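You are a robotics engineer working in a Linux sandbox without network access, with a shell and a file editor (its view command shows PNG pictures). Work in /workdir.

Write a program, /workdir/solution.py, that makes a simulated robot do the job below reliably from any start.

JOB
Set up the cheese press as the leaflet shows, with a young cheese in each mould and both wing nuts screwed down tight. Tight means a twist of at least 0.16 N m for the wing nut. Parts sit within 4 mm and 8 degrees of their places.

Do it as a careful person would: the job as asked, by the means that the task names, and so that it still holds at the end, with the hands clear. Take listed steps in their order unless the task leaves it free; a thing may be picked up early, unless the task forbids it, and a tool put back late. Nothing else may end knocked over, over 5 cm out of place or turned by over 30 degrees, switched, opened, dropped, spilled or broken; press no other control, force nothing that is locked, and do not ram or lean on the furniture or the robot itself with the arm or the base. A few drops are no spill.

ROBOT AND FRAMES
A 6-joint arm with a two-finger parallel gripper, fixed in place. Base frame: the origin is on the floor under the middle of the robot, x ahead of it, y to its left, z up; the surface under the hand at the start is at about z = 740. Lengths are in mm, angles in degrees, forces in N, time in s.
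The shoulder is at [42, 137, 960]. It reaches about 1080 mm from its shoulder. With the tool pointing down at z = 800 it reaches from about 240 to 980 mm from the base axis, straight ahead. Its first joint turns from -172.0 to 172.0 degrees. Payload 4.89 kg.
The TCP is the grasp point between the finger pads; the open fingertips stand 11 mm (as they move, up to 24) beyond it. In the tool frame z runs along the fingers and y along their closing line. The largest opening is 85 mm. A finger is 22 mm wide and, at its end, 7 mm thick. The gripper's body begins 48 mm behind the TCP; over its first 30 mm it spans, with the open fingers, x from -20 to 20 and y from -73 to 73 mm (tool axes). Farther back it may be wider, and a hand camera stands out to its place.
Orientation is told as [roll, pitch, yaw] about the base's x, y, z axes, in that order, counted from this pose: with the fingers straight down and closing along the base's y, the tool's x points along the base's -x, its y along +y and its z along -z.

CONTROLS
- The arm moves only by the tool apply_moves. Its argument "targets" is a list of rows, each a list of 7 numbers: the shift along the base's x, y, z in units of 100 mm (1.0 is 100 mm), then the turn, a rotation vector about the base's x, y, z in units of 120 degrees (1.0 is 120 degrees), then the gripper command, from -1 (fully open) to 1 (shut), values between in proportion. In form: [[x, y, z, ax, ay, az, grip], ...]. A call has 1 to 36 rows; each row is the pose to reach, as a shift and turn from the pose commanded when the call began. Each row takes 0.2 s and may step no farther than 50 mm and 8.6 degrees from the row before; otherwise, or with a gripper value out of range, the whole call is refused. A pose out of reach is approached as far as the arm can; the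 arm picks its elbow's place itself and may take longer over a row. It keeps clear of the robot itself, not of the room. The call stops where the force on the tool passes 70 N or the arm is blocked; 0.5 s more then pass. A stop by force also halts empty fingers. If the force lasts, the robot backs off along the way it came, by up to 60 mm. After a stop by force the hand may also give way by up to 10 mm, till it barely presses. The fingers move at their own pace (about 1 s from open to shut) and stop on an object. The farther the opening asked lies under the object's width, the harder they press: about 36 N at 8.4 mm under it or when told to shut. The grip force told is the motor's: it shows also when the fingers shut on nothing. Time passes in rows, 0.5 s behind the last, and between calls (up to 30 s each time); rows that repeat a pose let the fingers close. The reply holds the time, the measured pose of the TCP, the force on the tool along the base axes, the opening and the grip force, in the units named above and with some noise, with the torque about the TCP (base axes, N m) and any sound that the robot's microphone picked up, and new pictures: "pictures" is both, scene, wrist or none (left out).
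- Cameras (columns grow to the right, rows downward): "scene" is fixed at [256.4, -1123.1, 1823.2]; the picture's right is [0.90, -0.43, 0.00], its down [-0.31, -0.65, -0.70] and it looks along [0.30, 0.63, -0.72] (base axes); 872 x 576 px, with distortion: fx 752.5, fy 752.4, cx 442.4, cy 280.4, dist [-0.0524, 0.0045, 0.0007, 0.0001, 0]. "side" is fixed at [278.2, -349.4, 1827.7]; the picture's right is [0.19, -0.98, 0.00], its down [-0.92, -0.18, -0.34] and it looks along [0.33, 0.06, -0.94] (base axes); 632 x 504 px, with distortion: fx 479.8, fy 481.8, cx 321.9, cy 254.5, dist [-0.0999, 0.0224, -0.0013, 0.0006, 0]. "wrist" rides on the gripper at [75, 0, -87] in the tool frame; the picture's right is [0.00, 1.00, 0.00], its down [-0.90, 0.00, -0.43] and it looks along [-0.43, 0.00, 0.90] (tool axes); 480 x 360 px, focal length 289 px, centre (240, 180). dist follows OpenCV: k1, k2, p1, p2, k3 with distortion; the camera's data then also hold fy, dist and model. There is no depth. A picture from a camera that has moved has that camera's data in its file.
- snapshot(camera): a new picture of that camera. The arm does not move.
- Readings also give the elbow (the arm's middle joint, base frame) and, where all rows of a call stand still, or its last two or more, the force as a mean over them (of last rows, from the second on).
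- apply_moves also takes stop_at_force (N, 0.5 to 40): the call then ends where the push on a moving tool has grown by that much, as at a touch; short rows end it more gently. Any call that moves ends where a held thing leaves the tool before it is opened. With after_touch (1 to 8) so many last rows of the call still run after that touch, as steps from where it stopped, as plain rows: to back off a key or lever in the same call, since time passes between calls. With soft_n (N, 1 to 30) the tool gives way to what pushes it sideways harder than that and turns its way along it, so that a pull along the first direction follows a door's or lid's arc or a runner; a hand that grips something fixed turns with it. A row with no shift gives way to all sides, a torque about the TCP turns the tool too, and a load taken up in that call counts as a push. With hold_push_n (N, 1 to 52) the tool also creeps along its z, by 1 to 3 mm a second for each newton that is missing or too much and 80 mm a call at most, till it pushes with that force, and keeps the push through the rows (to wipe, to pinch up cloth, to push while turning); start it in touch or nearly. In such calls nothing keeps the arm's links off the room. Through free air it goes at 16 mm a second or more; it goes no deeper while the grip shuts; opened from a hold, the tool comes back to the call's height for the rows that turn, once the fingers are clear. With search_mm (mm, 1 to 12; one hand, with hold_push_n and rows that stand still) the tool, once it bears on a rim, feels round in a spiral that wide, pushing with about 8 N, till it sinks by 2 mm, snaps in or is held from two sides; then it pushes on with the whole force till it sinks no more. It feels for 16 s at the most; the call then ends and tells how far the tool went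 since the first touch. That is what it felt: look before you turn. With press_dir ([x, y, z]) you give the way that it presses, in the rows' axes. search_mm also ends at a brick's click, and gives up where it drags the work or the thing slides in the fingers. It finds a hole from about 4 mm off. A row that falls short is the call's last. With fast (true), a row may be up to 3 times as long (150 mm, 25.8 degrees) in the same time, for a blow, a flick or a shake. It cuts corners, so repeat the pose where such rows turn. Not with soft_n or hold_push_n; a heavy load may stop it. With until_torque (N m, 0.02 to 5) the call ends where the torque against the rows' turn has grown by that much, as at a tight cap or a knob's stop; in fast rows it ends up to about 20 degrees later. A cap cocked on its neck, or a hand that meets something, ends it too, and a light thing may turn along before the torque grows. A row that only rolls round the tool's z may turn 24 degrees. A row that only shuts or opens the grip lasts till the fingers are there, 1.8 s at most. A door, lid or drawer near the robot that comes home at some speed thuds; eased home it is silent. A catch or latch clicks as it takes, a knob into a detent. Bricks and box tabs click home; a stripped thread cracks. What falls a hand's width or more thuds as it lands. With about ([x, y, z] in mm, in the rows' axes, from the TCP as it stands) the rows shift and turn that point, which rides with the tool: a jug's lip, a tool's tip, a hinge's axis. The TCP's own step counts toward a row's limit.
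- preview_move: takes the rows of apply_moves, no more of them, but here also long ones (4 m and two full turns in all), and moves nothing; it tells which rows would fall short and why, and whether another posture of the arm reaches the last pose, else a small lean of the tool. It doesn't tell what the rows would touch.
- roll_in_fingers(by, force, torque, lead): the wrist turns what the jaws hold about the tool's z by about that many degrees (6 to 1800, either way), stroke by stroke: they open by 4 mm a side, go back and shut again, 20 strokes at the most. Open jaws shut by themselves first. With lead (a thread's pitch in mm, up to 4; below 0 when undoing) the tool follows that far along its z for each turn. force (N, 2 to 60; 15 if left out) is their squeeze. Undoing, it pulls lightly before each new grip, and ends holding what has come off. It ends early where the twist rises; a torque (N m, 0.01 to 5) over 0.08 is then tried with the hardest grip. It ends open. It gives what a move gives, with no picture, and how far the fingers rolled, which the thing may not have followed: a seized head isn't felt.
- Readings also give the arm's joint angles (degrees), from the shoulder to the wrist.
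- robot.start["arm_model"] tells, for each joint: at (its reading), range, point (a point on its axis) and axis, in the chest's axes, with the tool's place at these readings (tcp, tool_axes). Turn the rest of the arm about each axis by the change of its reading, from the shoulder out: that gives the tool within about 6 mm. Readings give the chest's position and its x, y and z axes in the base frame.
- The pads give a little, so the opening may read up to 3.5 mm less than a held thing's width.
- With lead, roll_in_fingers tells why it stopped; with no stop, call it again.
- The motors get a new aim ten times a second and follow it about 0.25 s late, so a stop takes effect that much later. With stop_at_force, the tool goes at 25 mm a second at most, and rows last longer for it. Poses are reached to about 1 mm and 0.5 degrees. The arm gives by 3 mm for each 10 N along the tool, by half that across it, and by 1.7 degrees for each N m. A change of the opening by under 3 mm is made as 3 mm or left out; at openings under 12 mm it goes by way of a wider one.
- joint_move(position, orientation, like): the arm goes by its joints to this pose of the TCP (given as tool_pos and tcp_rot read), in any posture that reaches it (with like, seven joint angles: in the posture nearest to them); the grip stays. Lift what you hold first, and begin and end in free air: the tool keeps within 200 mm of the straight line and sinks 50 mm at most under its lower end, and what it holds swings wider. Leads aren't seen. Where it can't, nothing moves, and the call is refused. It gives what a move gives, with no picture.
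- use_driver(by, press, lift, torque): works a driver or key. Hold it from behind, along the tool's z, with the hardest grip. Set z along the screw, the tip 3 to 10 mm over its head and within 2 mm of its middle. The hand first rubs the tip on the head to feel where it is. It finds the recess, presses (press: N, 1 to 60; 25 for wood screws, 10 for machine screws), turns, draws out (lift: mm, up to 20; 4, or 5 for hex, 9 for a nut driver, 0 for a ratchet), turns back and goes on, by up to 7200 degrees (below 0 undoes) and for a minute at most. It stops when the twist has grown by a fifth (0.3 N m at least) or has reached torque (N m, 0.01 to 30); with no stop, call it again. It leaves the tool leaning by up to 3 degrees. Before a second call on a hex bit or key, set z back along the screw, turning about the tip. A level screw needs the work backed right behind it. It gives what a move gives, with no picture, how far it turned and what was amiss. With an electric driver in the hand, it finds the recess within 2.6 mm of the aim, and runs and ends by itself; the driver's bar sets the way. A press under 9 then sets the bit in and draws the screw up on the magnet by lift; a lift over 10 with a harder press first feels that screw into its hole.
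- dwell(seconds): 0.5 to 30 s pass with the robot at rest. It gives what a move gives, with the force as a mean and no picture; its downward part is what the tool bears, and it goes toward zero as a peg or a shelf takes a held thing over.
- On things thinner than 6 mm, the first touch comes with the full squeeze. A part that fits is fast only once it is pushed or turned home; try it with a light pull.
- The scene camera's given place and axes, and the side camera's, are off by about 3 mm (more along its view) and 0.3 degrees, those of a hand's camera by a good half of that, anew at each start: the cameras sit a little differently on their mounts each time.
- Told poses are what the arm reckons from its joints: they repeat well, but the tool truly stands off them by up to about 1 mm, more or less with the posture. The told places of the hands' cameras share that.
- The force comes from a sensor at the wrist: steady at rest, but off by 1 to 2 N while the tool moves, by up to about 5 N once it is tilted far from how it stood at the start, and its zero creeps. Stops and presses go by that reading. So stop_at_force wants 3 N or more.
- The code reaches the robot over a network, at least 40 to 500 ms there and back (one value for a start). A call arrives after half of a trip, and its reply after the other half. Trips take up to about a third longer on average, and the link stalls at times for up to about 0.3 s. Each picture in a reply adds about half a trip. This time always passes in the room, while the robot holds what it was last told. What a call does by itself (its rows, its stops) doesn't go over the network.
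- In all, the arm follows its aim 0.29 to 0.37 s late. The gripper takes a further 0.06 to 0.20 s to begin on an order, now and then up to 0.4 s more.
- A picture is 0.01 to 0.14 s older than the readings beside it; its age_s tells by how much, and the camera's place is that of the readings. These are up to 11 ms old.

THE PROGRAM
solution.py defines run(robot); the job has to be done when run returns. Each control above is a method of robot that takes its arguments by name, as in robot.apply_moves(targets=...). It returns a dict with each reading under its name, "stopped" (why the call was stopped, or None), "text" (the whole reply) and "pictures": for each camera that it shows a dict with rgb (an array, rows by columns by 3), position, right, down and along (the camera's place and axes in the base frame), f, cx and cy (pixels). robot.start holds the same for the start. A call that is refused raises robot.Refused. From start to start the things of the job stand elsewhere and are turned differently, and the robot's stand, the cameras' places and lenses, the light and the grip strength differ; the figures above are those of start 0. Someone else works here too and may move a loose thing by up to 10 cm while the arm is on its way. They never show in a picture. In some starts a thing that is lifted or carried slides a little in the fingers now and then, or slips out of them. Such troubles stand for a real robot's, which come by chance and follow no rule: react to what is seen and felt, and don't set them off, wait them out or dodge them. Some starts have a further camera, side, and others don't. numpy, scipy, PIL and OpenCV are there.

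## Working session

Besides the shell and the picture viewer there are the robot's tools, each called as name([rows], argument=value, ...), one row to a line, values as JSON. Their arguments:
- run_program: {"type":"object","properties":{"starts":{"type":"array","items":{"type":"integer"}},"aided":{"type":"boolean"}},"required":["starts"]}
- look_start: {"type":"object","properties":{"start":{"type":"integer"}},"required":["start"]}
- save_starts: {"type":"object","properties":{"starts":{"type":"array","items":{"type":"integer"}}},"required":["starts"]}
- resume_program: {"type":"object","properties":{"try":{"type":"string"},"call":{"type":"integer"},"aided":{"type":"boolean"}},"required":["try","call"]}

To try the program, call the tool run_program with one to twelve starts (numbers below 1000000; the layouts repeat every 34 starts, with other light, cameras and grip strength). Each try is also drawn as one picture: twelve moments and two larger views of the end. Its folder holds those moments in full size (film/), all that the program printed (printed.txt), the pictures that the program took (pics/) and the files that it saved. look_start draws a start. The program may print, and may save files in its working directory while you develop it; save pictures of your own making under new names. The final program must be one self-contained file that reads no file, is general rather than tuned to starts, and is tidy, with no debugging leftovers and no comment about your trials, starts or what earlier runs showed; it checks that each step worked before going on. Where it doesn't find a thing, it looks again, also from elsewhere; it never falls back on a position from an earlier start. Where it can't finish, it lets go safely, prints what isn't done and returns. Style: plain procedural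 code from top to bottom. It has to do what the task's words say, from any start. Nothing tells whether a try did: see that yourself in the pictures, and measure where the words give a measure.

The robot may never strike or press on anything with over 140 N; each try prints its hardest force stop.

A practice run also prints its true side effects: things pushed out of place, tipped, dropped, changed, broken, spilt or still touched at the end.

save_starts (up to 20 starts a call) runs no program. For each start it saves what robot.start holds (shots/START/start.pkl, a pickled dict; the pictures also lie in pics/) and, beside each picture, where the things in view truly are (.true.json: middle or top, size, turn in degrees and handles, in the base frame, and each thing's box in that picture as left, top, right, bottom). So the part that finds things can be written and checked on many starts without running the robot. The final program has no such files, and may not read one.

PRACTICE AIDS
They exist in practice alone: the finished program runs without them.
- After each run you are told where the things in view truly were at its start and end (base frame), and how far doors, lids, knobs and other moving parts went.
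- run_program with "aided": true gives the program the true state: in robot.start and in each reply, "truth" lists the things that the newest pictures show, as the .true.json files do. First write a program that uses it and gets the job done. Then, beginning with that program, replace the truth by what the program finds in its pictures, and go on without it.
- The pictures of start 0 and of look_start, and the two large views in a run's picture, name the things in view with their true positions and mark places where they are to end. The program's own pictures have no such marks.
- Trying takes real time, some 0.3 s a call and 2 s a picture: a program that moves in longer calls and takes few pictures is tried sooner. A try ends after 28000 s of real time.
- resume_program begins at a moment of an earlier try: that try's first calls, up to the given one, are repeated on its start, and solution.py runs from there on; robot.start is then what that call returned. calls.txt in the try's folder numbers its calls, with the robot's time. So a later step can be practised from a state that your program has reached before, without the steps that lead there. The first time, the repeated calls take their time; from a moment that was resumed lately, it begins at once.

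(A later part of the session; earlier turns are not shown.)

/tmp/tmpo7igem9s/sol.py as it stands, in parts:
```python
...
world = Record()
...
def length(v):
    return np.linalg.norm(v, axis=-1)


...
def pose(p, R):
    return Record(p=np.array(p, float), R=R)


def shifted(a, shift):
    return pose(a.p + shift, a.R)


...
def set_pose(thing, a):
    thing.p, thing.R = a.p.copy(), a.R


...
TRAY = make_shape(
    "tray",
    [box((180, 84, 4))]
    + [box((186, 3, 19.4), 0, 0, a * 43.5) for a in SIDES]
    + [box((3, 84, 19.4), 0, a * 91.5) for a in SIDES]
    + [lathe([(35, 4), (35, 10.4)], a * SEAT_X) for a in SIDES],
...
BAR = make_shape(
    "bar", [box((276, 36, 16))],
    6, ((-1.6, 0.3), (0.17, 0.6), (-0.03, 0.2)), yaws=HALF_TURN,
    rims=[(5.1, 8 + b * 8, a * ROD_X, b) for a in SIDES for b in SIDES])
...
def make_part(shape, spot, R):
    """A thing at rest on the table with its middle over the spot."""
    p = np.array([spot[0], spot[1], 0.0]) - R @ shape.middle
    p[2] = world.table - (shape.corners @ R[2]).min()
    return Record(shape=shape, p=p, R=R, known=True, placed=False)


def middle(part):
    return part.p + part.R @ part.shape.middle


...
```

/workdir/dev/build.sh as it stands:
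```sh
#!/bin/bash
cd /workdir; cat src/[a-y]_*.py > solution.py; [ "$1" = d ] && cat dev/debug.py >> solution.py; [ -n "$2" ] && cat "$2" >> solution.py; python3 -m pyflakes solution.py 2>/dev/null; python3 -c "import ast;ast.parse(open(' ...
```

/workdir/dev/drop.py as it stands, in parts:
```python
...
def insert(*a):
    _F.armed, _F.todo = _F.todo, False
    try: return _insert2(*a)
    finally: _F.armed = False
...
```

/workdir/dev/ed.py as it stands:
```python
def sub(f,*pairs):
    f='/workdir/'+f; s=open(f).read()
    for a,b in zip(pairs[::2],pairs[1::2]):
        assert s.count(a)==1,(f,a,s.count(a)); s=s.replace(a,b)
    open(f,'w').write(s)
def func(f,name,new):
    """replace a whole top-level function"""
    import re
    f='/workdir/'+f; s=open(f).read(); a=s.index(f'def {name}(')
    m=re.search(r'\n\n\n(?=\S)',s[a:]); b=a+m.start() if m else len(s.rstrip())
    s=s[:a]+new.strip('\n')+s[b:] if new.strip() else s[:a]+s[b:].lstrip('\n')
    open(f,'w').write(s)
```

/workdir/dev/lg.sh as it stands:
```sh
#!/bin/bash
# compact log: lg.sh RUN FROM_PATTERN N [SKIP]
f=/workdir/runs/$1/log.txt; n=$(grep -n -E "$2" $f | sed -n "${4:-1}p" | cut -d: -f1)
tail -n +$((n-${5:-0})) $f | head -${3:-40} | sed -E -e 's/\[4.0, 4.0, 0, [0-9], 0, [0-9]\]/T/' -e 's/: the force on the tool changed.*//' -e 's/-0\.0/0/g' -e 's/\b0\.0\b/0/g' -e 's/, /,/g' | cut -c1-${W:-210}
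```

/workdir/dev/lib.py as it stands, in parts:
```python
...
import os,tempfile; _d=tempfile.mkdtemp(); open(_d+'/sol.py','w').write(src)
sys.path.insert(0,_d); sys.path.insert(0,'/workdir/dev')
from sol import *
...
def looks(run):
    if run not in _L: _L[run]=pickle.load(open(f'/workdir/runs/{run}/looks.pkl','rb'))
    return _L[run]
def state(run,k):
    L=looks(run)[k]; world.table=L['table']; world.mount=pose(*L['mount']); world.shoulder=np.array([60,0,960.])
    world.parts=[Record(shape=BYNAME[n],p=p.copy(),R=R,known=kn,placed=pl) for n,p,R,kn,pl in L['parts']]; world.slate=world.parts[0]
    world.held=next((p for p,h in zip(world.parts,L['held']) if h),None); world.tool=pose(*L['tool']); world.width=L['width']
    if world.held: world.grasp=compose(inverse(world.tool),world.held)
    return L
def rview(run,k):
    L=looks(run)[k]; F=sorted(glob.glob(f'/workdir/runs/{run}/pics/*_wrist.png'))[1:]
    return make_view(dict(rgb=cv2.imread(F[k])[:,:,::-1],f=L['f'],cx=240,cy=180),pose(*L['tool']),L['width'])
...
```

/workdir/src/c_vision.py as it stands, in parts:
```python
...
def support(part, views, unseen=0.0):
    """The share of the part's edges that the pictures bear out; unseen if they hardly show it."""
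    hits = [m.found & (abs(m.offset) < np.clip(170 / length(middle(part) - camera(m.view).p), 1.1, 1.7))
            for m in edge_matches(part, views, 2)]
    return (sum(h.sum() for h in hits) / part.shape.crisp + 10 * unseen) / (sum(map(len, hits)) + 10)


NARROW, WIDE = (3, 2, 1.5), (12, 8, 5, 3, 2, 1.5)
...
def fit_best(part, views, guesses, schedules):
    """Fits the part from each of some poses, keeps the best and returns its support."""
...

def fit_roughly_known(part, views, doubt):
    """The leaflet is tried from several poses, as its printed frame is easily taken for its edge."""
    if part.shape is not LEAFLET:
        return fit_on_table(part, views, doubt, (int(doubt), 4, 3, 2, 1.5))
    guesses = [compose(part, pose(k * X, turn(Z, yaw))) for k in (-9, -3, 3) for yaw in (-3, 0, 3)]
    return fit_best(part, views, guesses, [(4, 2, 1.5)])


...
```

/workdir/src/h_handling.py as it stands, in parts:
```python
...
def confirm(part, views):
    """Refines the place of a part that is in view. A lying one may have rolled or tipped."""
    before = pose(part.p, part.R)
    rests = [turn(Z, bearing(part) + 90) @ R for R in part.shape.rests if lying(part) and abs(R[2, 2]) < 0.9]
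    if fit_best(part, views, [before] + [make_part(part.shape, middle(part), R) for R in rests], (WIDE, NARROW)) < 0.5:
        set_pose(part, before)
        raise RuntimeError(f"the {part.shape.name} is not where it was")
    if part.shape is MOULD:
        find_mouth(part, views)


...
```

```bash
cd /workdir; for s in 5 14 20; do echo == $s; grep -E "detect|!!|^recover|^take|^put_|fit (mould|follower) v1 \[4" runs/029_start$s/log.txt | sed -n '/^take mould/,$p' | sed -E 's/\[4.0, 4.0.*\] s=/s=/; s/moved.* at / /' | uniq -w 28 | cut -c1-130 | head -34; done
```

```text
== 5
take mould tilt30 c12 cpu 11
  fit mould v1 s=0.92  [763.8, 482.1, 739.9] err [-0.2, 0.1, -0.1] tilt 0.0/0
put_down  cpu 11
!! put_down the mould has left the fingers
recover cpu 11
  detect mould [([475.7, 761.5, 770.1], 111, 90)]
take mould tilt-8 c3 cpu 12
  fit mould v1 s=0.80  [476.4, 759.6, 770.1] err [-0.9, 0.1, 0.1] tilt 90.0/90
  fit mould v1 s=0.79  [476.4, 759.6, 770.1] err [-0.9, 0.2, 0.1] tilt 90.0/90
  fit mould v1 s=0.80  [476.4, 759.6, 770.1] err [-0.9, 0.1, 0.1] tilt 90.0/90
  fit mould v1 s=0.79  [476.4, 759.6, 770.1] err [-0.9, 0.2, 0.1] tilt 90.0/90
put_down  cpu 12
  fit mould v1 s=0.81  [512.2, 496.1, 770.1] err [0.0, -0.2, 0.1] tilt 90.0/90
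  fit mould v1 s=0.80  [512.2, 496.1, 770.1] err [0.0, -0.2, 0.1] tilt 90.0/90
  fit mould v1 s=0.81  [512.2, 496.1, 770.1] err [0.0, -0.2, 0.1] tilt 90.0/90
  fit mould v1 s=0.80  [512.2, 496.1, 770.1] err [0.0, -0.2, 0.1] tilt 90.0/90
take mould tilt30 c12 cpu 12
  fit mould v1 s=0.76  [511.6, 496.2, 770.1] err [-0.6, -0.1, 0.1] tilt 90.0/90
  fit mould v1 s=0.75  [511.6, 496.2, 770.1] err [-0.6, -0.1, 0.1] tilt 90.0/90
  fit mould v1 s=0.76  [511.6, 496.2, 770.1] err [-0.6, -0.1, 0.1] tilt 90.0/90
  fit mould v1 s=0.75  [511.6, 496.2, 770.1] err [-0.6, -0.1, 0.1] tilt 90.0/90
!! take the mould lies otherwise than it seemed
recover cpu 12
take mould tilt30 c12 cpu 13
  fit mould v1 s=0.81  [581.7, 504.0, 770.1] err [-0.1, 0.2, 0.1] tilt 90.0/90
  fit mould v1 s=0.82  [581.7, 504.0, 770.1] err [-0.1, 0.2, 0.1] tilt 90.0/90
  fit mould v1 s=0.81  [581.7, 504.0, 770.1] err [-0.1, 0.2, 0.1] tilt 90.0/90
  fit mould v1 s=0.82  [581.7, 504.0, 770.1] err [-0.1, 0.2, 0.1] tilt 90.0/90
put_down  cpu 13
  fit mould v1 s=0.91  [552.5, 497.5, 739.9] err [-0.5, 0.5, -0.1] tilt 0.0/0
  fit mould v1 s=0.31  [548.8, 499.4, 739.9] err [-4.2, 2.4, -0.1] tilt 0.0/0
take follower tilt30 c12 cpu 13
  fit follower v1 s=0.77  [426.2, 460.0, 739.9] err [0.2, -0.0, -0.1] tilt 0.0/0
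put_down  cpu 13
== 14
take mould tilt30 c12 cpu 11
  fit mould v1 s=0.88  [515.8, 233.1, 740.2] err [-0.2, 0.1, 0.2] tilt 0.0/0
put_down  cpu 11
  fit mould v1 s=0.89  [608.5, 219.8, 770.4] err [-0.1, 0.6, 0.4] tilt 90.0/90
  fit mould v1 s=0.88  [608.5, 219.8, 770.4] err [-0.1, 0.7, 0.4] tilt 90.0/90
  fit mould v1 s=0.87  [608.5, 219.8, 770.4] err [-0.1, 0.7, 0.4] tilt 90.0/90
take mould tilt30 c12 cpu 11
  fit mould v1 s=0.89  [608.0, 220.6, 770.4] err [-0.6, 1.3, 0.4] tilt 90.0/90
put_down  cpu 11
  fit mould v1 s=0.86  [608.7, 245.5, 810.2] err [-0.3, 0.5, 0.2] tilt 180.0/180
recover cpu 12
  detect mould [([608.9, 245.1, 740.2], 0, 0)]
take mould tilt30 c66 cpu 12
  fit mould v1 s=0.89  [608.6, 245.0, 810.2] err [-0.4, -0.0, 0.2] tilt 180.0/180
put_down  cpu 13
  fit mould v1 s=0.82  [642.1, 254.3, 770.4] err [-1.0, 0.4, 0.4] tilt 90.0/90
  fit mould v1 s=0.83  [642.1, 254.4, 770.4] err [-1.0, 0.4, 0.4] tilt 90.0/90
  fit mould v1 s=0.80  [642.1, 254.4, 770.4] err [-1.0, 0.4, 0.4] tilt 90.0/90
take mould tilt35 c14 cpu 13
  fit mould v1 s=0.85  [642.3, 254.6, 770.4] err [-0.7, 0.4, 0.4] tilt 90.0/90
put_down  cpu 13
  fit mould v1 s=0.91  [609.0, 245.1, 740.2] err [0.0, 0.1, 0.2] tilt 0.0/0
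take follower tilt30 c12 cpu 13
  fit follower v1 s=0.80  [608.9, -338.2, 740.2] err [0.9, 0.8, 0.2] tilt 0.0/0
put_down  cpu 14
  fit follower v1 s=0.28  [616.1, -348.1, 766.2] err [-7.1, -4.3, 6.2] tilt 90.0/105
  fit follower v1 s=0.06  [609.6, -344.7, 766.2] err [-13.0, -2.0, 6.2] tilt 90.0/105
  fit follower v1 s=0.17  [609.7, -349.0, 768.2] err [-13.6, -7.1, 0.8] tilt 105.3/105
  fit follower v1 s=0.03  [610.0, -343.0, 768.2] err [-13.3, -1.0, 0.8] tilt 105.3/105
!! put_down the follower is not where it was
recover cpu 14
  detect follower [([624.3, -343.2, 768.2], 123, 105)]
take follower tilt35 c21 cpu 15
  fit follower v1 s=0.86  [623.9, -343.4, 768.2] err [-0.5, 0.4, 0.8] tilt 105.3/105
== 20
take mould tilt30 c12 cpu 11
  fit mould v1 s=0.83  [413.3, 267.5, 739.5] err [0.3, -0.5, -0.5] tilt 0.0/0
put_down  cpu 11
  fit mould v1 s=0.90  [447.7, 259.8, 769.7] err [0.1, 0.1, -0.3] tilt 90.0/90
  fit mould v1 s=0.89  [447.7, 259.8, 769.7] err [0.2, 0.1, -0.3] tilt 90.0/90
  fit mould v1 s=0.90  [447.7, 259.8, 769.7] err [0.1, 0.1, -0.3] tilt 90.0/90
  fit mould v1 s=0.55  [449.0, 259.6, 769.7] err [1.5, -0.1, -0.3] tilt 90.0/90
take mould tilt30 c12 cpu 12
  fit mould v1 s=0.86  [447.6, 258.3, 769.7] err [0.0, -1.4, -0.3] tilt 90.0/90
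  fit mould v1 s=0.85  [447.6, 258.3, 769.7] err [0.0, -1.4, -0.3] tilt 90.0/90
  fit mould v1 s=0.86  [447.6, 258.3, 769.7] err [0.0, -1.4, -0.3] tilt 90.0/90
put_down  cpu 12
  fit mould v1 s=0.87  [447.9, 224.5, 809.5] 
recover cpu 12
  detect mould [([447.9, 224.8, 739.5], 0, 0)]
take mould tilt30 c66 cpu 13
  fit mould v1 s=0.89  [447.5, 224.4, 809.5] 
put_down  cpu 13
  fit mould v1 s=0.82  [428.7, 254.5, 769.7] err [-0.0, 0.0, -0.3] tilt 90.0/90
  fit mould v1 s=0.80  [428.7, 254.5, 769.7] err [-0.0, 0.0, -0.3] tilt 90.0/90
  fit mould v1 s=0.84  [428.7, 254.6, 769.7] err [-0.0, 0.1, -0.3] tilt 90.0/90
take mould tilt35 c14 cpu 14
  fit mould v1 s=0.86  [428.5, 254.9, 769.7] err [-0.2, 0.4, -0.3] tilt 90.0/90
put_down  cpu 14
  fit mould v1 s=0.90  [446.6, 225.0, 739.5] err [-0.4, -0.0, -0.5] tilt 0.0/0
take follower tilt28 c11 cpu 16
  fit follower v1 s=0.83  [895.6, 557.5, 739.5] err [0.6, 0.5, -0.5] tilt 0.0/0
put_down  cpu 16
  fit follower v1 s=0.79  [546.6, 150.2, 739.5] err [0.6, 0.2, -0.5] tilt 0.0/0
take follower tilt30 c12 cpu 17
  fit follower v1 s=0.77  [546.6, 150.2, 739.5] err [0.6, 0.2, -0.5] tilt 0.0/0
put_down  cpu 17
  fit follower v1 s=0.25  [541.7, 128.5, 765.5] err [-2.2, -6.4, 5.5] tilt 90.0/105
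  fit follower v1 s=0.22  [540.5, 122.7, 765.5] err [-3.6, -12.1, 5.5] tilt 90.0/105
```

```bash
cd /workdir; dev/build.sh d dev/drop.py
```

```text
1686 solution.py
```

run_program(starts=[15,2,12,24], aided=true)

```text
start 15: the program ran to its end; ended at 645 s after 319 calls; force stops 0; side effects: none; picture: runs/030_start15/film.png
truly, at the start (base frame, mm): cheese press slate middle [722.0, 316.0, 834.0], turned -91.0 degrees; whey tray middle [462.0, 439.0, 750.0], turned 104.0 degrees; cheese mould middle [697.0, 616.0, 775.0], turned 139.0 degrees; young cheese middle [630.0, 518.0, 760.0], turned -65.0 degrees; beech follower middle [945.0, 398.0, 768.0], turned -39.0 degrees; press spring middle [613.0, 639.0, 756.0], turned -46.0 degrees; cheese mould middle [573.0, 272.0, 775.0], turned -81.0 degrees; young cheese middle [662.0, -2.0, 760.0], turned -160.0 degrees; beech follower middle [741.0, 111.0, 768.0], turned -173.0 degrees; press spring middle [471.0, 137.0, 756.0], turned 54.0 degrees; oak press bar middle [833.0, 363.0, 748.0], turned -92.0 degrees; wing nut middle [764.0, 509.0, 749.0], turned -128.0 degrees; wing nut middle [764.0, -14.0, 749.0], turned 9.0 degrees
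truly, at the end (base frame, mm): cheese press slate middle [722.0, 316.0, 834.0], turned -91.0 degrees; whey tray middle [722.0, 316.0, 776.0], turned 90.0 degrees; cheese mould middle [721.0, 272.0, 805.0], turned 139.0 degrees; young cheese middle [723.0, 362.0, 794.0], turned -96.0 degrees; beech follower middle [721.0, 271.0, 842.0], turned -39.0 degrees; press spring middle [613.0, 639.0, 756.0], turned -46.0 degrees; cheese mould middle [723.0, 361.0, 805.0], turned -91.0 degrees; young cheese middle [720.0, 272.0, 794.0], turned -123.0 degrees; beech follower middle [723.0, 361.0, 842.0], turned -154.0 degrees; press spring middle [705.0, 197.0, 902.0], turned 44.0 degrees; oak press bar middle [722.0, 315.0, 878.0], turned -91.0 degrees; wing nut middle [594.0, 402.0, 751.0], turned 15.0 degrees; wing nut middle [747.0, 15.0, 751.0], turned -142.0 degrees
DROP bar step 7 call 222 at [-0.0, -0.0, 222.0]
T: the bar has left the fingers.
  truth [([-10.0, -143.0, 8.0], 0)] missing []
DROP spring step 8 call 260 at [-120.0, 14.0, 227.0]
T: the spring has left the fingers.
  truth [([322.0, 114.0, 16.0], 0), ([-119.0, 15.0, 162.0], 0)] missing ['spring']
T: the spring does not sit in its place.
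Gave up: stop. Not done: slip a spring over a rod; start a wing nut on a rod; screw a wing nut down tight.
sim 644.6 cpu 46

start 2: the program ran to its end; ended at 675 s after 378 calls; force stops 0; side effects: none; picture: runs/030_start2/film.png
truly, at the start (base frame, mm): cheese press slate middle [739.0, 261.0, 834.0], turned -88.0 degrees; whey tray middle [498.0, 192.0, 750.0], turned 20.0 degrees; cheese mould middle [626.0, 508.0, 775.0], turned 18.0 degrees; young cheese middle [805.0, 561.0, 760.0], turned 49.0 degrees; beech follower middle [483.0, 377.0, 768.0], turned 126.0 degrees; press spring middle [643.0, 437.0, 756.0], turned 112.0 degrees; cheese mould middle [614.0, -43.0, 775.0], turned -44.0 degrees; young cheese middle [751.0, 66.0, 760.0], turned -14.0 degrees; beech follower middle [584.0, 74.0, 768.0], turned 175.0 degrees; press spring middle [621.0, -137.0, 756.0], turned 101.0 degrees; oak press bar middle [887.0, 336.0, 748.0], turned -80.0 degrees; wing nut middle [770.0, 462.0, 749.0], turned -91.0 degrees; wing nut middle [785.0, -65.0, 749.0], turned 127.0 degrees
truly, at the end (base frame, mm): cheese press slate middle [739.0, 261.0, 834.0], turned -88.0 degrees; whey tray middle [739.0, 261.0, 776.0], turned 92.0 degrees; cheese mould middle [736.0, 305.0, 805.0], turned -13.0 degrees; young cheese middle [740.0, 217.0, 794.0], turned 36.0 degrees; beech follower middle [736.0, 305.0, 842.0], turned 111.0 degrees; press spring middle [516.0, 384.0, 756.0], turned -177.0 degrees; cheese mould middle [741.0, 216.0, 805.0], turned 8.0 degrees; young cheese middle [736.0, 304.0, 794.0], turned -23.0 degrees; beech follower middle [741.0, 216.0, 842.0], turned -166.0 degrees; press spring middle [743.0, 144.0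, 902.0], turned 131.0 degrees; oak press bar middle [739.0, 260.0, 878.0], turned -88.0 degrees; wing nut middle [611.0, 280.0, 751.0], turned 140.0 degrees; wing nut middle [734.0, -72.0, 751.0], turned 144.0 degrees
T: the cheese has left the fingers.
T: the wing nut lies otherwise than it seemed.
DROP spring step 8 call 274 at [-116.0, -0.0, 229.0]
T: the spring has left the fingers.
  truth [([180.0, 90.0, 16.0], 0), ([-116.0, 1.0, 162.0], 0)] missing ['spring']
DROP spring step 9 call 339 at [116.0, 0.0, 228.0]
T: the spring has left the fingers.
  truth [([202.0, 184.0, 9.0], 90), ([-116.0, 1.0, 162.0], 0)] missing []
T: the spring has left the fingers.
Gave up: stop. Not done: slip a spring over a rod; start a wing nut on a rod; screw a wing nut down tight.
sim 675.0 cpu 50

start 12: the program ran to its end; ended at 1398 s after 474 calls; force stops 0; side effects: none; picture: runs/030_start12/film.png
truly, at the start (base frame, mm): cheese press slate middle [637.0, 217.0, 834.0], turned -89.0 degrees; whey tray middle [377.0, 267.0, 750.0], turned -168.0 degrees; cheese mould middle [524.0, 456.0, 775.0], turned -109.0 degrees; young cheese middle [740.0, 529.0, 760.0], turned 128.0 degrees; beech follower middle [541.0, 641.0, 768.0], turned 89.0 degrees; press spring middle [791.0, 273.0, 756.0], turned 107.0 degrees; cheese mould middle [467.0, -80.0, 775.0], turned -168.0 degrees; young cheese middle [570.0, -147.0, 760.0], turned -168.0 degrees; beech follower middle [424.0, 143.0, 768.0], turned 123.0 degrees; press spring middle [516.0, 312.0, 756.0], turned 18.0 degrees; oak press bar middle [738.0, 250.0, 748.0], turned -90.0 degrees; wing nut middle [427.0, 561.0, 749.0], turned -168.0 degrees; wing nut middle [699.0, -135.0, 749.0],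 turned -124.0 degrees
truly, at the end (base frame, mm): cheese press slate middle [637.0, 217.0, 834.0], turned -89.0 degrees; whey tray middle [637.0, 217.0, 776.0], turned 92.0 degrees; cheese mould middle [636.0, 261.0, 805.0], turned -108.0 degrees; young cheese middle [637.0, 171.0, 794.0], turned 111.0 degrees; beech follower middle [638.0, 172.0, 842.0], turned 60.0 degrees; press spring middle [791.0, 273.0, 756.0], turned 107.0 degrees; cheese mould middle [638.0, 172.0, 805.0], turned -118.0 degrees; young cheese middle [637.0, 262.0, 794.0], turned -131.0 degrees; beech follower middle [635.0, 261.0, 842.0], turned 133.0 degrees; press spring middle [516.0, 312.0, 756.0], turned 18.0 degrees; oak press bar middle [461.0, 211.0, 748.0], turned -90.0 degrees; wing nut middle [462.0, 543.0, 751.0], turned 15.0 degrees; wing nut middle [686.0, -58.0, 751.0], turned -168.0 degrees
T: no room to grip the bar.
T: the bar does not go in.
T: the bar does not go in.
T: the bar does not go in.
T: the bar does not go in.
T: the bar does not go in.
Gave up: stop. Not done: lay the bar on the followers; slip a spring over a rod; start a wing nut on a rod; screw a wing nut down tight.
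sim 1397.3 cpu 38

start 24: the program ran to its end; ended at 1548 s after 727 calls; force stops 0; side effects: none; picture: runs/030_start24/film.png
truly, at the start (base frame, mm): cheese press slate middle [685.0, 274.0, 834.0], turned 88.0 degrees; whey tray middle [421.0, -152.0, 750.0], turned -10.0 degrees; cheese mould middle [563.0, 351.0, 775.0], turned -105.0 degrees; young cheese middle [523.0, 177.0, 760.0], turned -175.0 degrees; beech follower middle [639.0, 500.0, 768.0], turned -85.0 degrees; press spring middle [721.0, 512.0, 756.0], turned 107.0 degrees; cheese mould middle [584.0, -206.0, 775.0], turned 130.0 degrees; young cheese middle [418.0, 97.0, 760.0], turned 86.0 degrees; beech follower middle [473.0, 18.0, 768.0], turned -147.0 degrees; press spring middle [773.0, -92.0, 756.0], turned -175.0 degrees; oak press bar middle [879.0, 397.0, 748.0], turned 64.0 degrees; wing nut middle [574.0, 597.0, 749.0], turned 36.0 degrees; wing nut middle [667.0, 33.0, 749.0], turned -135.0 degrees
truly, at the end (base frame, mm): cheese press slate middle [685.0, 274.0, 834.0], turned 88.0 degrees; whey tray middle [685.0, 273.0, 776.0], turned 87.0 degrees; cheese mould middle [682.0, 228.0, 805.0], turned -100.0 degrees; young cheese middle [689.0, 318.0, 794.0], turned -175.0 degrees; beech follower middle [688.0, 318.0, 842.0], turned -82.0 degrees; press spring middle [691.0, 390.0, 902.0], turned 107.0 degrees; cheese mould middle [688.0, 319.0, 805.0], turned -170.0 degrees; young cheese middle [683.0, 229.0, 794.0], turned 164.0 degrees; beech follower middle [682.0, 228.0, 842.0], turned -113.0 degrees; press spring middle [681.0, 158.0, 902.0], turned 28.0 degrees; oak press bar middle [685.0, 275.0, 878.0], turned 88.0 degrees;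 wing nut middle [690.0, 390.0, 937.0], turned 151.0 degrees; wing nut middle [680.0, 158.0, 937.0], turned 134.0 degrees
T: the wing nut lies otherwise than it seemed.
DROP cheese step 3 call 163 at [44.0, -1.0, 154.0]
T: the cheese has left the fingers.
  truth [([44.0, -1.0, 55.0], 0), ([-188.0, 259.0, 21.0], 0)] missing ['cheese']
DROP cheese step 4 call 224 at [-45.0, -0.0, 185.0]
T: the cheese has left the fingers.
  truth [([44.0, -1.0, 55.0], 0), ([-48.0, -0.0, 55.0], 0)] missing ['cheese']
DROP follower step 5 call 283 at [45.0, -1.0, 238.0]
T: the follower has left the fingers.
  truth [([44.0, -1.0, 103.0], 0), ([-265.0, 201.0, 29.0], 0)] missing ['follower']
DROP follower step 6 call 348 at [-45.0, 0.0, 238.0]
T: the follower has left the fingers.
  truth [([44.0, -1.0, 103.0], 0), ([-46.0, 0.0, 103.0], 0)] missing ['follower']
DROP bar step 7 call 427 at [-0.0, -0.0, 222.0]
T: the bar has left the fingers.
  truth [([-3.0, -128.0, 9.0], 0)] missing []
DROP spring step 8 call 465 at [-130.0, -6.0, 227.0]
T: the spring has left the fingers.
  truth [([239.0, -26.0, 17.0], 0), ([-256.0, -71.0, 10.0], 90)] missing []
DROP spring step 9 call 515 at [116.0, -0.0, 229.0]
T: the spring has left the fingers.
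  truth [([116.0, -1.0, 163.0], 0), ([-116.0, -1.0, 163.0], 180)] missing ['spring']
DROP wing nut step 10 call 580 at [-116.0, -0.0, 225.0]
T: the wing nut has left the fingers.
  truth [([-351.0, 60.0, 12.0], 0), ([-212.0, -128.0, 10.0], 90)] missing []
T: the wing nut was not gripped.
T: the wing nut is not where it was.
DROP wing nut step 11 call 693 at [-144.0, 33.0, 251.0]
T: the wing nut has left the fingers.
  truth [([-300.0, 2.0, 12.0], 0), ([-116.0, 0.0, 198.0], 0)] missing []
The press is set up.
sim 1547.2 cpu 136
```

```bash
cd /workdir; grep -n -E "^(take|put_|insert|recover|!!|drag|check_seated)|gauge_rods" runs/030_start12/log.txt | head -70 | cut -c1-170
```

```text
55:  gauge_rods mount [74.54, 0.05, -86.76] [-19.77, -19.76, 88.58] table 739.8 wall 1028
69:take wing nut tilt30 c12 cpu 15
92:put_down  cpu 16
106:take wing nut tilt30 c12 cpu 16
129:put_down  cpu 17
142:put_in tray slate  cpu 17
143:take tray tilt0 c0 cpu 17
158:insert tray slate   cpu 18
169:check_seated tray slate  cpu 18
176:put_in mould tray  cpu 18
177:take mould tilt0 c0 cpu 19
192:insert mould tray   cpu 19
204:check_seated mould tray  cpu 19
208:put_in mould tray  cpu 19
209:take mould tilt0 c0 cpu 19
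223:insert mould tray   cpu 20
235:check_seated mould tray  cpu 20
239:put_in cheese mould  cpu 20
240:take cheese tilt0 c0 cpu 20
257:insert cheese mould   cpu 20
269:check_seated cheese mould  cpu 21
272:put_in cheese mould  cpu 21
273:take cheese tilt0 c0 cpu 21
289:insert cheese mould   cpu 21
301:check_seated cheese mould  cpu 21
304:put_in follower mould  cpu 22
305:take follower tilt0 c0 cpu 22
320:insert follower mould   cpu 22
332:check_seated follower mould  cpu 22
335:put_in follower mould  cpu 22
336:take follower tilt0 c0 cpu 22
350:insert follower mould   cpu 22
362:check_seated follower mould  cpu 23
384:  gauge_rods mount [75.07, -0.05, -87.28] [-19.88, -19.83, 88.5] table 739.8 wall 1028
385:put_in bar slate  cpu 25
386:take bar tilt0 c0 cpu 25
394:!! take no room to grip the bar
395:!! put_in no room to grip the bar
396:recover cpu 25
406:put_in bar slate  cpu 26
407:take bar tilt0 c40 cpu 26
424:put_down  cpu 27
437:take bar tilt0 c0 cpu 27
455:insert bar slate   cpu 28
470:insert bar slate   cpu 28
486:insert bar slate   cpu 28
502:!! put_in the bar does not go in
503:recover cpu 29
511:put_down  cpu 29
525:put_in bar slate  cpu 29
526:take bar tilt0 c0 cpu 29
544:insert bar slate   cpu 30
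559:insert bar slate   cpu 30
575:insert bar slate   cpu 30
591:!! put_in the bar does not go in
592:recover cpu 31
600:put_down  cpu 31
614:put_in bar slate  cpu 31
615:take bar tilt0 c0 cpu 31
633:insert bar slate   cpu 32
648:insert bar slate   cpu 32
664:insert bar slate   cpu 33
680:!! put_in the bar does not go in
681:recover cpu 33
689:put_down  cpu 33
702:put_in bar slate  cpu 34
703:take bar tilt0 c0 cpu 34
721:insert bar slate   cpu 34
736:insert bar slate   cpu 34
752:insert bar slate   cpu 35
```

```bash
cd /workdir; W=230 dev/lg.sh 030_start12 '^put_in bar' 90 1 32
```

```text
  fit follower v1 [0.1,0.1,0.1,0.1,0.3,0.2] s=0.80 moved [0,0,0] [-0.1,0,0] at [639.6,172.4,864.6] err [0.6,0.5,-0.4] tilt 0.4/0
  check_grasp support 0.80/0.78 grasp [0.2,0,60.1] err [0.6,0.5,-0.4] tilt 0.4/0
  fit mould v1 [0.4,0.4,0,0,0,0] s=0.78 moved [-0.4,-0.3,0] [0,0,0] at [638.3,172.9,769.8] err [0.3,0.9,-0.2] tilt 0/0
  check_base slate support 0.88
    177 t385.6 n3 [638.3,172.7,911.5] [0.2,-0.3,53.5] F [0,0.3,-0.5] T 0.03 w 27.6 24.1 
    178 t390.6 n20 stop_=4 [638.4,172.7,874.2] [0.2,-0.3,53.5] F [-0.3,-0.1,-0.7] T 0.02 w 27.6 23.6 
  lower short 0.3
    179 t392.3 n2 [638.3,172.7,874.2] [0.2,-0.2,53.5] F [-0.3,0,-0.3] T 0.03 w 44.4 0 
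    180 t394.3 n5 [638.1,172.7,938.6] [0.2,-0.2,53.5] F [-0.5,0,-0.5] T 02 w 44.4 0.2 
check_seated follower mould  cpu 23
    181 LOOK 59
  fit follower v1 [1.5,1.5,1.5,1,1,0] s=0.70 moved [-0.2,-0.5,0.3] [0,0,0] at [638.1,172.4,814.1] err [0.1,0.4,0.1] tilt 0/0
    182 t398.0 n11 [637.5,109.0,998.9] [0,-0.2,110.0] F [-0.1,0,-0.3] T 0.02 w 44.4 0 
    183 t400.0 n2 [637.5,109.0,998.9] [0,-0.2,110.0] F [0.2,0.2,-0.4] T 0.01 w 84.8 0.1 
    184 LOOK 60
    185 t404.7 n16 [646.4,103.0,999.6] [-0.1,0,10.0] F [0.1,0,-0.6] T 0.01 w 84.8 0.1 
    186 LOOK 61
    187 t409.4 n16 [639.8,94.9,998.8] [-0.1,0.2,-89.8] F [-0.3,-0.2,-0.2] T 0 w 84.8 0.2 
    188 LOOK 62
    189 t412.7 n9 [636.1,327.2,998.4] [-0.1,0.1,-69.9] F [0,-0.4,-0.4] T 01 w 84.8 0.1 
    190 LOOK 63
    191 t417.4 n16 [639.9,337.4,998.9] [0,0,30.0] F [0.2,-0.3,-0.6] T 0.01 w 84.8 0 
    192 LOOK 64
    193 t422.1 n16 [629.1,339.4,999.1] [-0.1,-0.1,130.2] F [0,0.2,-0.2] T 0 w 84.8 0.1 
    194 LOOK 65
  fit slate v6 [5,5,0,0,0,1] s=0.91 moved [-0.2,0.1,0] [0,0,0.1] at [636.6,218.2,739.8] err [-0.4,1.2,-0.2] tilt 0/0 dyaw 0.5
  fit slate v6 [2,2,0,0.15,0.15,1] s=0.91 moved [0,0,0] [0.1,0,0] at [636.7,218.3,739.8] err [-0.4,1.2,-0.2] tilt 0.1/0 dyaw 0.5
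  fit slate v6 [5,5,0,0,0,1] s=0.91 moved [-0.2,0.1,0] [0,0,0.1] at [636.6,218.2,739.8] err [-0.4,1.2,-0.2] tilt 0/0 dyaw 0.5
  fit slate v6 [2,2,0,0.15,0.15,1] s=0.91 moved [0,0.1,0] [0.1,0,0] at [636.7,218.3,739.8] err [-0.4,1.2,-0.2] tilt 0.1/0 dyaw 0.5
  fit slate v6 [5,5,0,0,0,1] s=0.77 moved [-0.4,0.1,0] [0,0,0.1] at [636.4,218.2,739.8] err [-0.6,1.2,-0.2] tilt 0/0 dyaw 0.5
  fit slate v6 [2,2,0,0.15,0.15,1] s=0.91 moved [0.2,0.1,0] [0.1,0,0] at [636.6,218.3,739.8] err [-0.4,1.2,-0.2] tilt 0.1/0 dyaw 0.5
  gauge_rods mount [75.07,05,-87.28] [-19.88,-19.83,88.5] table 739.8 wall 1028
put_in bar slate  cpu 25
take bar tilt0 c0 cpu 25
    195 t430.3 n23 [733.2,250.9,876.2] [0.2,-0.1,0.1] F [0.1,-0.4,0] T 0.02 w 84.8 0.1 
    196 LOOK 66
    197 t432.7 n2 [733.2,250.9,876.4] [0.2,-0.1,0.1] F [0,-0.4,-0.1] T 0.02 w 44.8 0 
    198 t436.7 n15 [737.5,250.8,831.0] [-0.1,-0.1,90.1] F [0,-0.3,-0.3] T 0.02 w 44.8 0.1 
    199 LOOK 67
  fit bar v2 T s=0.63 moved [-11.4,1.3,0] [0,0,-0.1] at [726.4,252.3,739.8] err [0.4,-25.7,-0.2] tilt 0/0 dyaw -0.1
  fit bar v2 T s=0.06 moved [1.7,0.6,0] [0,0,-0.1] at [739.5,251.5,739.8] err [13.5,-26.5,-0.2] tilt 0/0 dyaw -0.1
!! take no room to grip the bar
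!! put_in no room to grip the bar
recover cpu 25
    200 t438.7 n2 [737.4,250.9,831.1] [-0.1,-0.1,90.0] F [0,-0.3,-0.3] T 0.01 w 44.8 0.1 
    201 t440.7 n5 [737.1,250.5,896.3] [-0.1,-0.1,90.0] F [0,0.1,-0.9] T 01 w 44.8 0.1 
    202 t442.9 n6 [730.6,208.0,992.1] [0.2,0,80.5] F [-0.5,0,-1.0] T 0 w 44.8 0.1 
    203 t445.1 n2 [730.6,208.1,991.9] [0.2,0,80.5] F [-0.4,0,-0.8] T 0 w 84.8 0.1 
    204 LOOK 68
    205 t448.8 n11 [697.4,235.6,991.4] [0.1,0,20.3] F [-0.3,-0.3,-0.6] T 0.01 w 84.8 0.1 
    206 LOOK 69
    207 t452.4 n11 [704.4,278.2,991.4] [-0.1,0,-39.7] F [0.2,-0.6,-0.2] T 0.02 w 84.8 0.1 
    208 LOOK 70
put_in bar slate  cpu 26
take bar tilt0 c40 cpu 26
    209 t456.9 n11 [721.5,252.6,876.4] [0,0.1,-0.2] F [-0.2,-0.4,-0.2] T 0.01 w 84.8 0.1 
    210 LOOK 71
    211 t459.4 n2 [721.5,252.7,876.5] [0,0.1,-0.2] F [-0.1,-0.4,-0.3] T 0.02 w 44.8 0.1 
    212 t465.0 n23 [726.6,372.3,831.3] [-0.2,0.1,-90.1] F [-0.1,-0.8,-0.2] T 0.02 w 44.8 0 
    213 LOOK 72
  fit bar v2 T s=0.62 moved [0,0,0] [0,0,-0.1] at [726.4,252.3,739.8] err [0.4,-25.7,-0.2] tilt 0/0 dyaw -0.2
  fit bar v2 T s=0.62 moved [0,0,0] [0,0,-0.1] at [726.4,252.3,739.8] err [0.4,-25.7,-0.2] tilt 0/0 dyaw -0.2
    214 t467.2 n3 [726.6,372.3,811.3] [-0.2,0.1,-90.1] F [-0.4,-0.3,-0.3] T 0.01 w 44.8 0 
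    215 t470.8 n13 stop_=5 [726.8,372.2,765.7] [-0.2,0.1,-90.1] F [0,-0.2,0.1] T 0.01 w 44.8 0 
  lower short -0.3
    216 LOOK 73
  fit bar v2 [1.5,1.5,0,0,0,8] s=0.54 moved [-0.1,-0.5,0] [0,0,0] at [726.4,251.8,739.8] err [0.4,-26.2,-0.2] tilt 0/0 dyaw -0.2
    217 t473.1 n2 [726.8,372.2,765.8] [-0.2,0.1,-90.1] F [0.3,-0.5,-0.1] T 0.01 w 36.0 23.3 
    218 LOOK 74
  fit bar v1 [0.2,0.5,0.1,0.3,0.3,1] s=0.30 moved [0,0,0] [0,0,0] at [726.4,251.8,739.8] err [-0.6,-26.2,-0.2] tilt 0.2/0 dyaw -0.2
    219 t475.3 n3 [726.5,372.5,795.7] [0.1,0,-90.1] F [-0.1,-0.1,-1.8] T 0 w 36.0 23.3 
put_down  cpu 27
    220 t481.5 n25 [430.8,310.4,790.3] [0,0,-75.2] F [-0.1,-0.4,-1.5] T 0.03 w 36.0 24.3 
    221 LOOK 75
  fit bar v1 [0.1,0.1,0.1,0.1,0.3,0.2] s=0.30 moved [0,0,0] [0,0,0] at [461.4,193.9,764.5] err [7.4,-25.1,-0.5] tilt 0.1/0 dyaw -0.3
  check_grasp support 0.30/0.30 grasp [-120.4,-0.1,25.8] err [7.4,-25.1,-0.5] tilt 0.1/0 dyaw -0.3
    222 t483.6 n3 [431.1,309.7,780.7] [0,0,-75.2] F [0,0.1,-1.2] T 0.04 w 36.0 23.0 
    223 t486.5 n9 stop_=4 [430.6,310.0,765.5] [0,0,-75.2] F [-0.1,0.2,0.2] T 0.02 w 36.0 23.9 stopped in row 9
  lower short 1.0
    224 t488.5 n2 [430.6,310.0,765.5] [0,0,-75.2] F [-0.1,0.1,0] T 0.02 w 45.2 0.1 
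    225 t490.4 n5 [430.5,309.6,830.5] [0,0.1,-75.2] F [-0.3,0,-1.0] T 0 w 45.2 0.1 
    226 LOOK 76
  fit bar v1 T s=0.59 moved [-1.2,4.1,0] [0,0,-0.2] at [460.4,197.4,739.8] err [6.4,-21.6,-0.2] tilt 0/0 dyaw -0.3
  fit bar v1 T s=0.59 moved [-0.3,0.4,0] [0,0,-0.2] at [461.4,193.7,739.8] err [7.4,-25.3,-0.2] tilt 0/0 dyaw -0.3
take bar tilt0 c0 cpu 27
    227 t496.6 n23 [455.9,195.5,876.3] [0.2,-0.2,14.8] F [0,-0.2,-0.5] T 0.02 w 45.2 0 
    228 t498.8 n2 [455.9,195.5,876.4] [0.2,-0.2,14.8] F [0.2,-0.1,-0.4] T 0.02 w 85.2 0 
    229 LOOK 77
    230 t501.2 n2 [455.9,195.5,876.4] [0.2,-0.2,14.8] F [-0.1,-0.2,-0.2] T 0.01 w 45.2 0.1 
    231 t505.2 n15 [460.8,197.2,830.6] [-0.1,0.1,-75.0] F [-0.3,-0.4,-0.4] T 0 w 45.2 0.1 
```

```bash
cd /workdir; cat > /tmp/e.py <<'E'
import sys; sys.path.insert(0,'/workdir/dev')
from ed import *
sub('src/c_vision.py','''def fit_roughly_known(''','''def find_ends(part, views):
    """A long part's sides fit wherever it lies along them, so it is slid till its ends fit too."""
    start = pose(part.p, part.R)

    def seen(shift):
        set_pose(part, shifted(start, shift * start.R[:, 0]))
        return support(part, views) - 0.03 * (shift != 0)

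    shift = max(range(-100, 101, 2), key=seen)
    return fit_best(part, views, [shifted(start, shift * start.R[:, 0])], [NARROW])


def fit_roughly_known(''')
E
python3 /tmp/e.py; cd dev; cat > t33.py <<'E'
from lib import *
import re
out=[]
for d in sorted(glob.glob('/workdir/runs/02[3-9]_start*')+glob.glob('/workdir/runs/03*_start*')):
    run=d.split('/')[-1]
    if not os.path.exists(d+'/looks.pkl'): continue
    txt=open(d+'/log.txt').read().split('\n'); ks=[]; prev=''
    for l in txt:
        if l.startswith(('take','put_','drag')): ks=[]
        if 'LOOK' in l: ks.append(int(l.split()[-1]))
        m=re.match(r'  fit (bar|tray) v(\d) \[4.0, 4.0.*s=([\d.]+).* at (\[.*?\])',l)
        if m and 'LOOK' in prev and int(m.group(2))<3 and ks:
            V=[]
            for k in ks[-int(m.group(2)):]: L=state(run,k); V.append(rview(run,k))
            p=[p for p in world.parts if p.shape.name==m.group(1)][0]
            s0=fit_best(p,V,[pose(p.p,p.R)],(WIDE,NARROW)); a=p.p.copy(); t=time.time()
            s1=find_ends(p,V); T=[x for x in (L['truth'] or []) if m.group(1) in x['name']]
            e=length((middle(p)-T[0]['centre'])[:2]) if T else -1
            out.append((run,k,m.group(1),len(V),round(s0,2),round(s1,2),round(length(p.p-a),1),round(e,1),round(time.time()-t,1)))
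            if out[-1][6]>1 or s1<.7 or e>3: print(*out[-1],flush=True)
        prev=l
for n in('bar','tray'): print(n,len([o for o in out if o[2]==n]),np.percentile([o[5] for o in out if o[2]==n],[0,5,20,50]),np.mean([o[-1] for o in out if o[2]==n]))
E
OMP_NUM_THREADS=1 timeout 560 python3 t33.py
```

```text
023_start125 72 bar 2 0.54 0.55 0.0 3.6 0.4
023_start128 29 tray 1 0.7 0.7 0.0 0.5 0.4
023_start74 72 bar 2 0.67 0.67 0.0 3.6 0.4
027_start26 29 tray 1 0.68 0.68 0.0 0.5 0.8
030_start12 67 bar 2 0.63 0.82 27.6 2.0 0.7
030_start12 72 bar 2 0.62 0.87 26.4 0.9 0.7
030_start12 76 bar 1 0.59 0.92 22.5 0.7 0.3
030_start12 78 bar 2 0.65 0.88 18.5 0.8 0.6
030_start12 91 bar 1 0.66 0.91 17.3 1.6 0.3
030_start12 93 bar 2 0.6 0.84 17.3 1.3 0.6
030_start12 106 bar 1 0.66 0.91 17.6 0.4 0.3
030_start12 108 bar 2 0.66 0.89 17.6 0.1 0.6
030_start12 121 bar 1 0.66 0.91 17.5 1.9 0.3
030_start12 123 bar 2 0.66 0.9 17.3 1.6 0.6
030_start12 136 bar 1 0.66 0.91 17.5 1.4 0.3
030_start12 138 bar 2 0.66 0.89 17.6 0.8 0.6
030_start12 148 bar 1 0.66 0.91 17.4 0.6 0.3
bar 73 [0.55 0.83 0.88 0.89] 0.5178082191780823
tray 64 [0.68 0.7  0.77 0.81] 0.515625
```

```bash
cd /workdir; for r in 023_start125 023_start74; do W=200 dev/lg.sh $r 'LOOK 71$' 26 1 2; echo; done
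```

```text
take bar tilt0 c0 cpu 23
    206 t408.7 n17 [809.1,370.3,869.3] [0.2,0.2,46.6] F [0.1,0.9,0.3] T 0 w 84.7 0 
    207 LOOK 71
    208 t411.1 n2 [809.1,370.4,869.5] [0.2,0.2,46.6] F [0.1,0.8,0.2] T 0 w 44.9 0.1 
    209 t414.9 n15 [812.8,374.1,831.2] [0.3,0,136.8] F [0.2,0.7,-0.1] T 02 w 44.9 0.2 
    210 LOOK 72
  fit bar v2 T s=0.54 moved [-0.2,3.4,0] [0,0,0] at [813.0,377.6,739.8] err [0,3.6,-0.2] tilt 0/0 dyaw -0.2
  fit bar v2 T s=0.53 moved [-3.0,2.5,0] [0,0,0.3] at [810.3,376.7,739.8] err [-2.7,2.7,-0.2] tilt 0/0 dyaw 0.1
    211 t416.6 n3 [812.8,377.9,811.0] [-0.1,0,136.7] F [0,0.4,-0.2] T 02 w 44.9 0.1 
    212 t420.0 n13 stop_=5 [813.0,377.8,765.9] [-0.1,0,136.7] F [-0.1,1.0,0.5] T 01 w 44.9 0 
  lower short -0.1
    213 LOOK 73
  fit bar v2 [1.5,1.5,0,0,0,8] s=0.62 moved [0.1,0,0] [0,0,0] at [813.1,377.6,739.8] err [0.1,3.6,-0.2] tilt 0/0 dyaw -0.2
    214 t422.2 n2 [812.9,377.7,766.2] [-0.1,0,136.7] F [0.5,1.3,0.8] T 02 w 36.0 39.5 
    215 LOOK 74
  fit bar v1 [0.2,0.5,0.1,0.3,0.3,1] s=0.56 moved [-0.2,-0.2,0] [0,0,-0.3] at [812.9,377.4,739.8] err [-2.1,1.4,-0.2] tilt 0.1/0 dyaw -0.5
    216 t423.9 n3 [813.3,377.9,795.9] [-0.1,0,136.7] F [0.1,0.3,-1.7] T 03 w 36.0 40.3 
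insert bar slate   cpu 24
    217 t428.9 n20 [623.4,250.2,979.5] [0.3,0,90.3] F [0.3,0.9,-1.4] T 04 w 36.0 39.7 
    218 LOOK 75
  fit bar v1 [0.5,0.1,0.5,0.1,0.3,0.2] s=0.63 moved [0,0,0] [0,0,0] at [623.1,250.0,951.1] err [0.1,2.0,2.1] tilt 0.3/0 dyaw 0.1
  check_grasp support 0.63/0.56 grasp [0.2,0.2,28.4] err [0.1,2.0,2.1] tilt 0.3/0 dyaw 0.1
  check_base slate support 0.97
    219 t430.6 n3 [623.5,250.1,967.9] [-0.2,0.1,90.3] F [-0.4,0.8,-0.9] T 01 w 36.0 39.7 
    220 t433.4 n26 stop_=4 [623.7,251.0,956.4] [-0.1,0.1,90.3] F [-0.5,1.1,-1.0] T 0 w 36.0 39.5 stopped in row 10
  lower short 58.2

take bar tilt0 c0 cpu 24
    210 t435.8 n22 [825.1,178.4,871.8] [0.1,0.3,0.7] F [-0.1,0.1,0] T 0.02 w 85.1 0.1 
    211 LOOK 71
    212 t438.0 n2 [825.1,178.4,871.9] [0.1,0.3,0.7] F [0,-0.4,0.3] T 0.02 w 45.2 0 
    213 t441.9 n15 [830.3,176.4,830.0] [0,-0.3,90.4] F [0.5,-0.1,0.3] T 0.01 w 45.2 0 
    214 LOOK 72
  fit bar v2 T s=0.67 moved [0.2,3.2,0] [0,0,0] at [831.0,179.5,738.8] err [-1.0,3.5,-1.2] tilt 0/0 dyaw 0.4
  fit bar v2 T s=0.62 moved [0.2,-2.0,0] [0,0,0] at [831.1,174.2,738.8] err [-0.9,-1.8,-1.2] tilt 0/0 dyaw 0.4
    215 t444.0 n3 [830.7,179.7,810.0] [0,-0.3,90.4] F [-0.2,-0.2,0.3] T 0.02 w 45.2 0 
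    216 t447.5 n13 stop_=5 [830.8,179.5,765.3] [0,-0.3,90.4] F [0.2,0.3,0.2] T 0.02 w 45.2 0.1 
  lower short 0.3
    217 LOOK 73
  fit bar v2 [1.5,1.5,0,0,0,8] s=0.69 moved [-0.2,-0.3,0] [0,0,0] at [830.8,179.2,738.8] err [-1.2,3.2,-1.2] tilt 0/0 dyaw 0.4
    218 t449.6 n2 [830.8,179.7,765.5] [-0.1,0,90.4] F [0.7,-0.4,0.8] T 0 w 35.9 35.7 
    219 LOOK 74
  fit bar v1 [0.2,0.5,0.1,0.3,0.3,1] s=0.40 moved [-0.5,0,0] [0,0,-0.1] at [830.3,179.2,738.8] err [-1.7,3.2,-1.2] tilt 0.1/0 dyaw 0.3
    220 t451.4 n3 [830.7,179.7,795.5] [-0.1,0.1,90.4] F [-0.4,-0.2,-1.4] T 0 w 35.9 35.5 
insert bar slate   cpu 24
    221 t455.6 n16 [730.5,201.2,978.9] [0.1,0.3,89.9] F [0.7,-0.8,-1.0] T 0.01 w 35.9 35.9 
    222 LOOK 75
  fit bar v1 [0.1,0.1,0.1,0.1,0.3,0.2] s=0.38 moved [0,0,0] [0,0,0] at [729.9,200.6,952.2] err [-1.0,2.6,-0.8] tilt 0.3/0 dyaw -0.2
  check_grasp support 0.38/0.40 grasp [0.5,0.5,26.7] err [-1.0,2.6,-0.8] tilt 0.3/0 dyaw -0.2
  check_base slate support 0.77
    223 t457.5 n3 [730.5,201.5,965.5] [0.1,0.3,89.9] F [0,-0.1,-0.7] T 0.02 w 35.9 36.1 
    224 t460.8 n26 stop_=4 [730.9,201.9,949.7] [0.1,0.4,89.9] F [0.1,1.2,-1.2] T 02 w 35.9 35.6 stopped in row 13
  lower short 54.2
```

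```bash
cd /workdir; cat > /tmp/e.py <<'E'
import sys; sys.path.insert(0,'/workdir/dev')
from ed import *
sub('src/h_handling.py','''    if fit_best(part, views, [before] + [make_part(part.shape, middle(part), R) for R in rests], (WIDE, NARROW)) < 0.5:
''','''    seen = fit_best(part, views, [before] + [make_part(part.shape, middle(part), R) for R in rests], (WIDE, NARROW))
    if part.shape in (BAR, TRAY):
        seen = find_ends(part, views)
    if seen < 0.5:
''')
E
python3 /tmp/e.py; rm -rf src_031; cp -r src src_031; dev/build.sh d; cd dev; OMP_NUM_THREADS=1 timeout 200 python3 mock.py 12 29
```

```text
1654 solution.py
12 sim 455s calls 182 pics 79 cpu 5  nut:30L0>0/w44/c12/g18  nut:30L0>0/w44/c12/g18 bar:0L0>0/w36/c0/g3
29 sim 522s calls 212 pics 92 cpu 7 DRAG bar [-23. -10.   0.] c19 bar:0L5>0/w36/c15/g16 eese:16L0>0/w51/c6/g30  nut:30L0>0/w44/c12/g18  nut:0L0>32/w44/c19/g17
```

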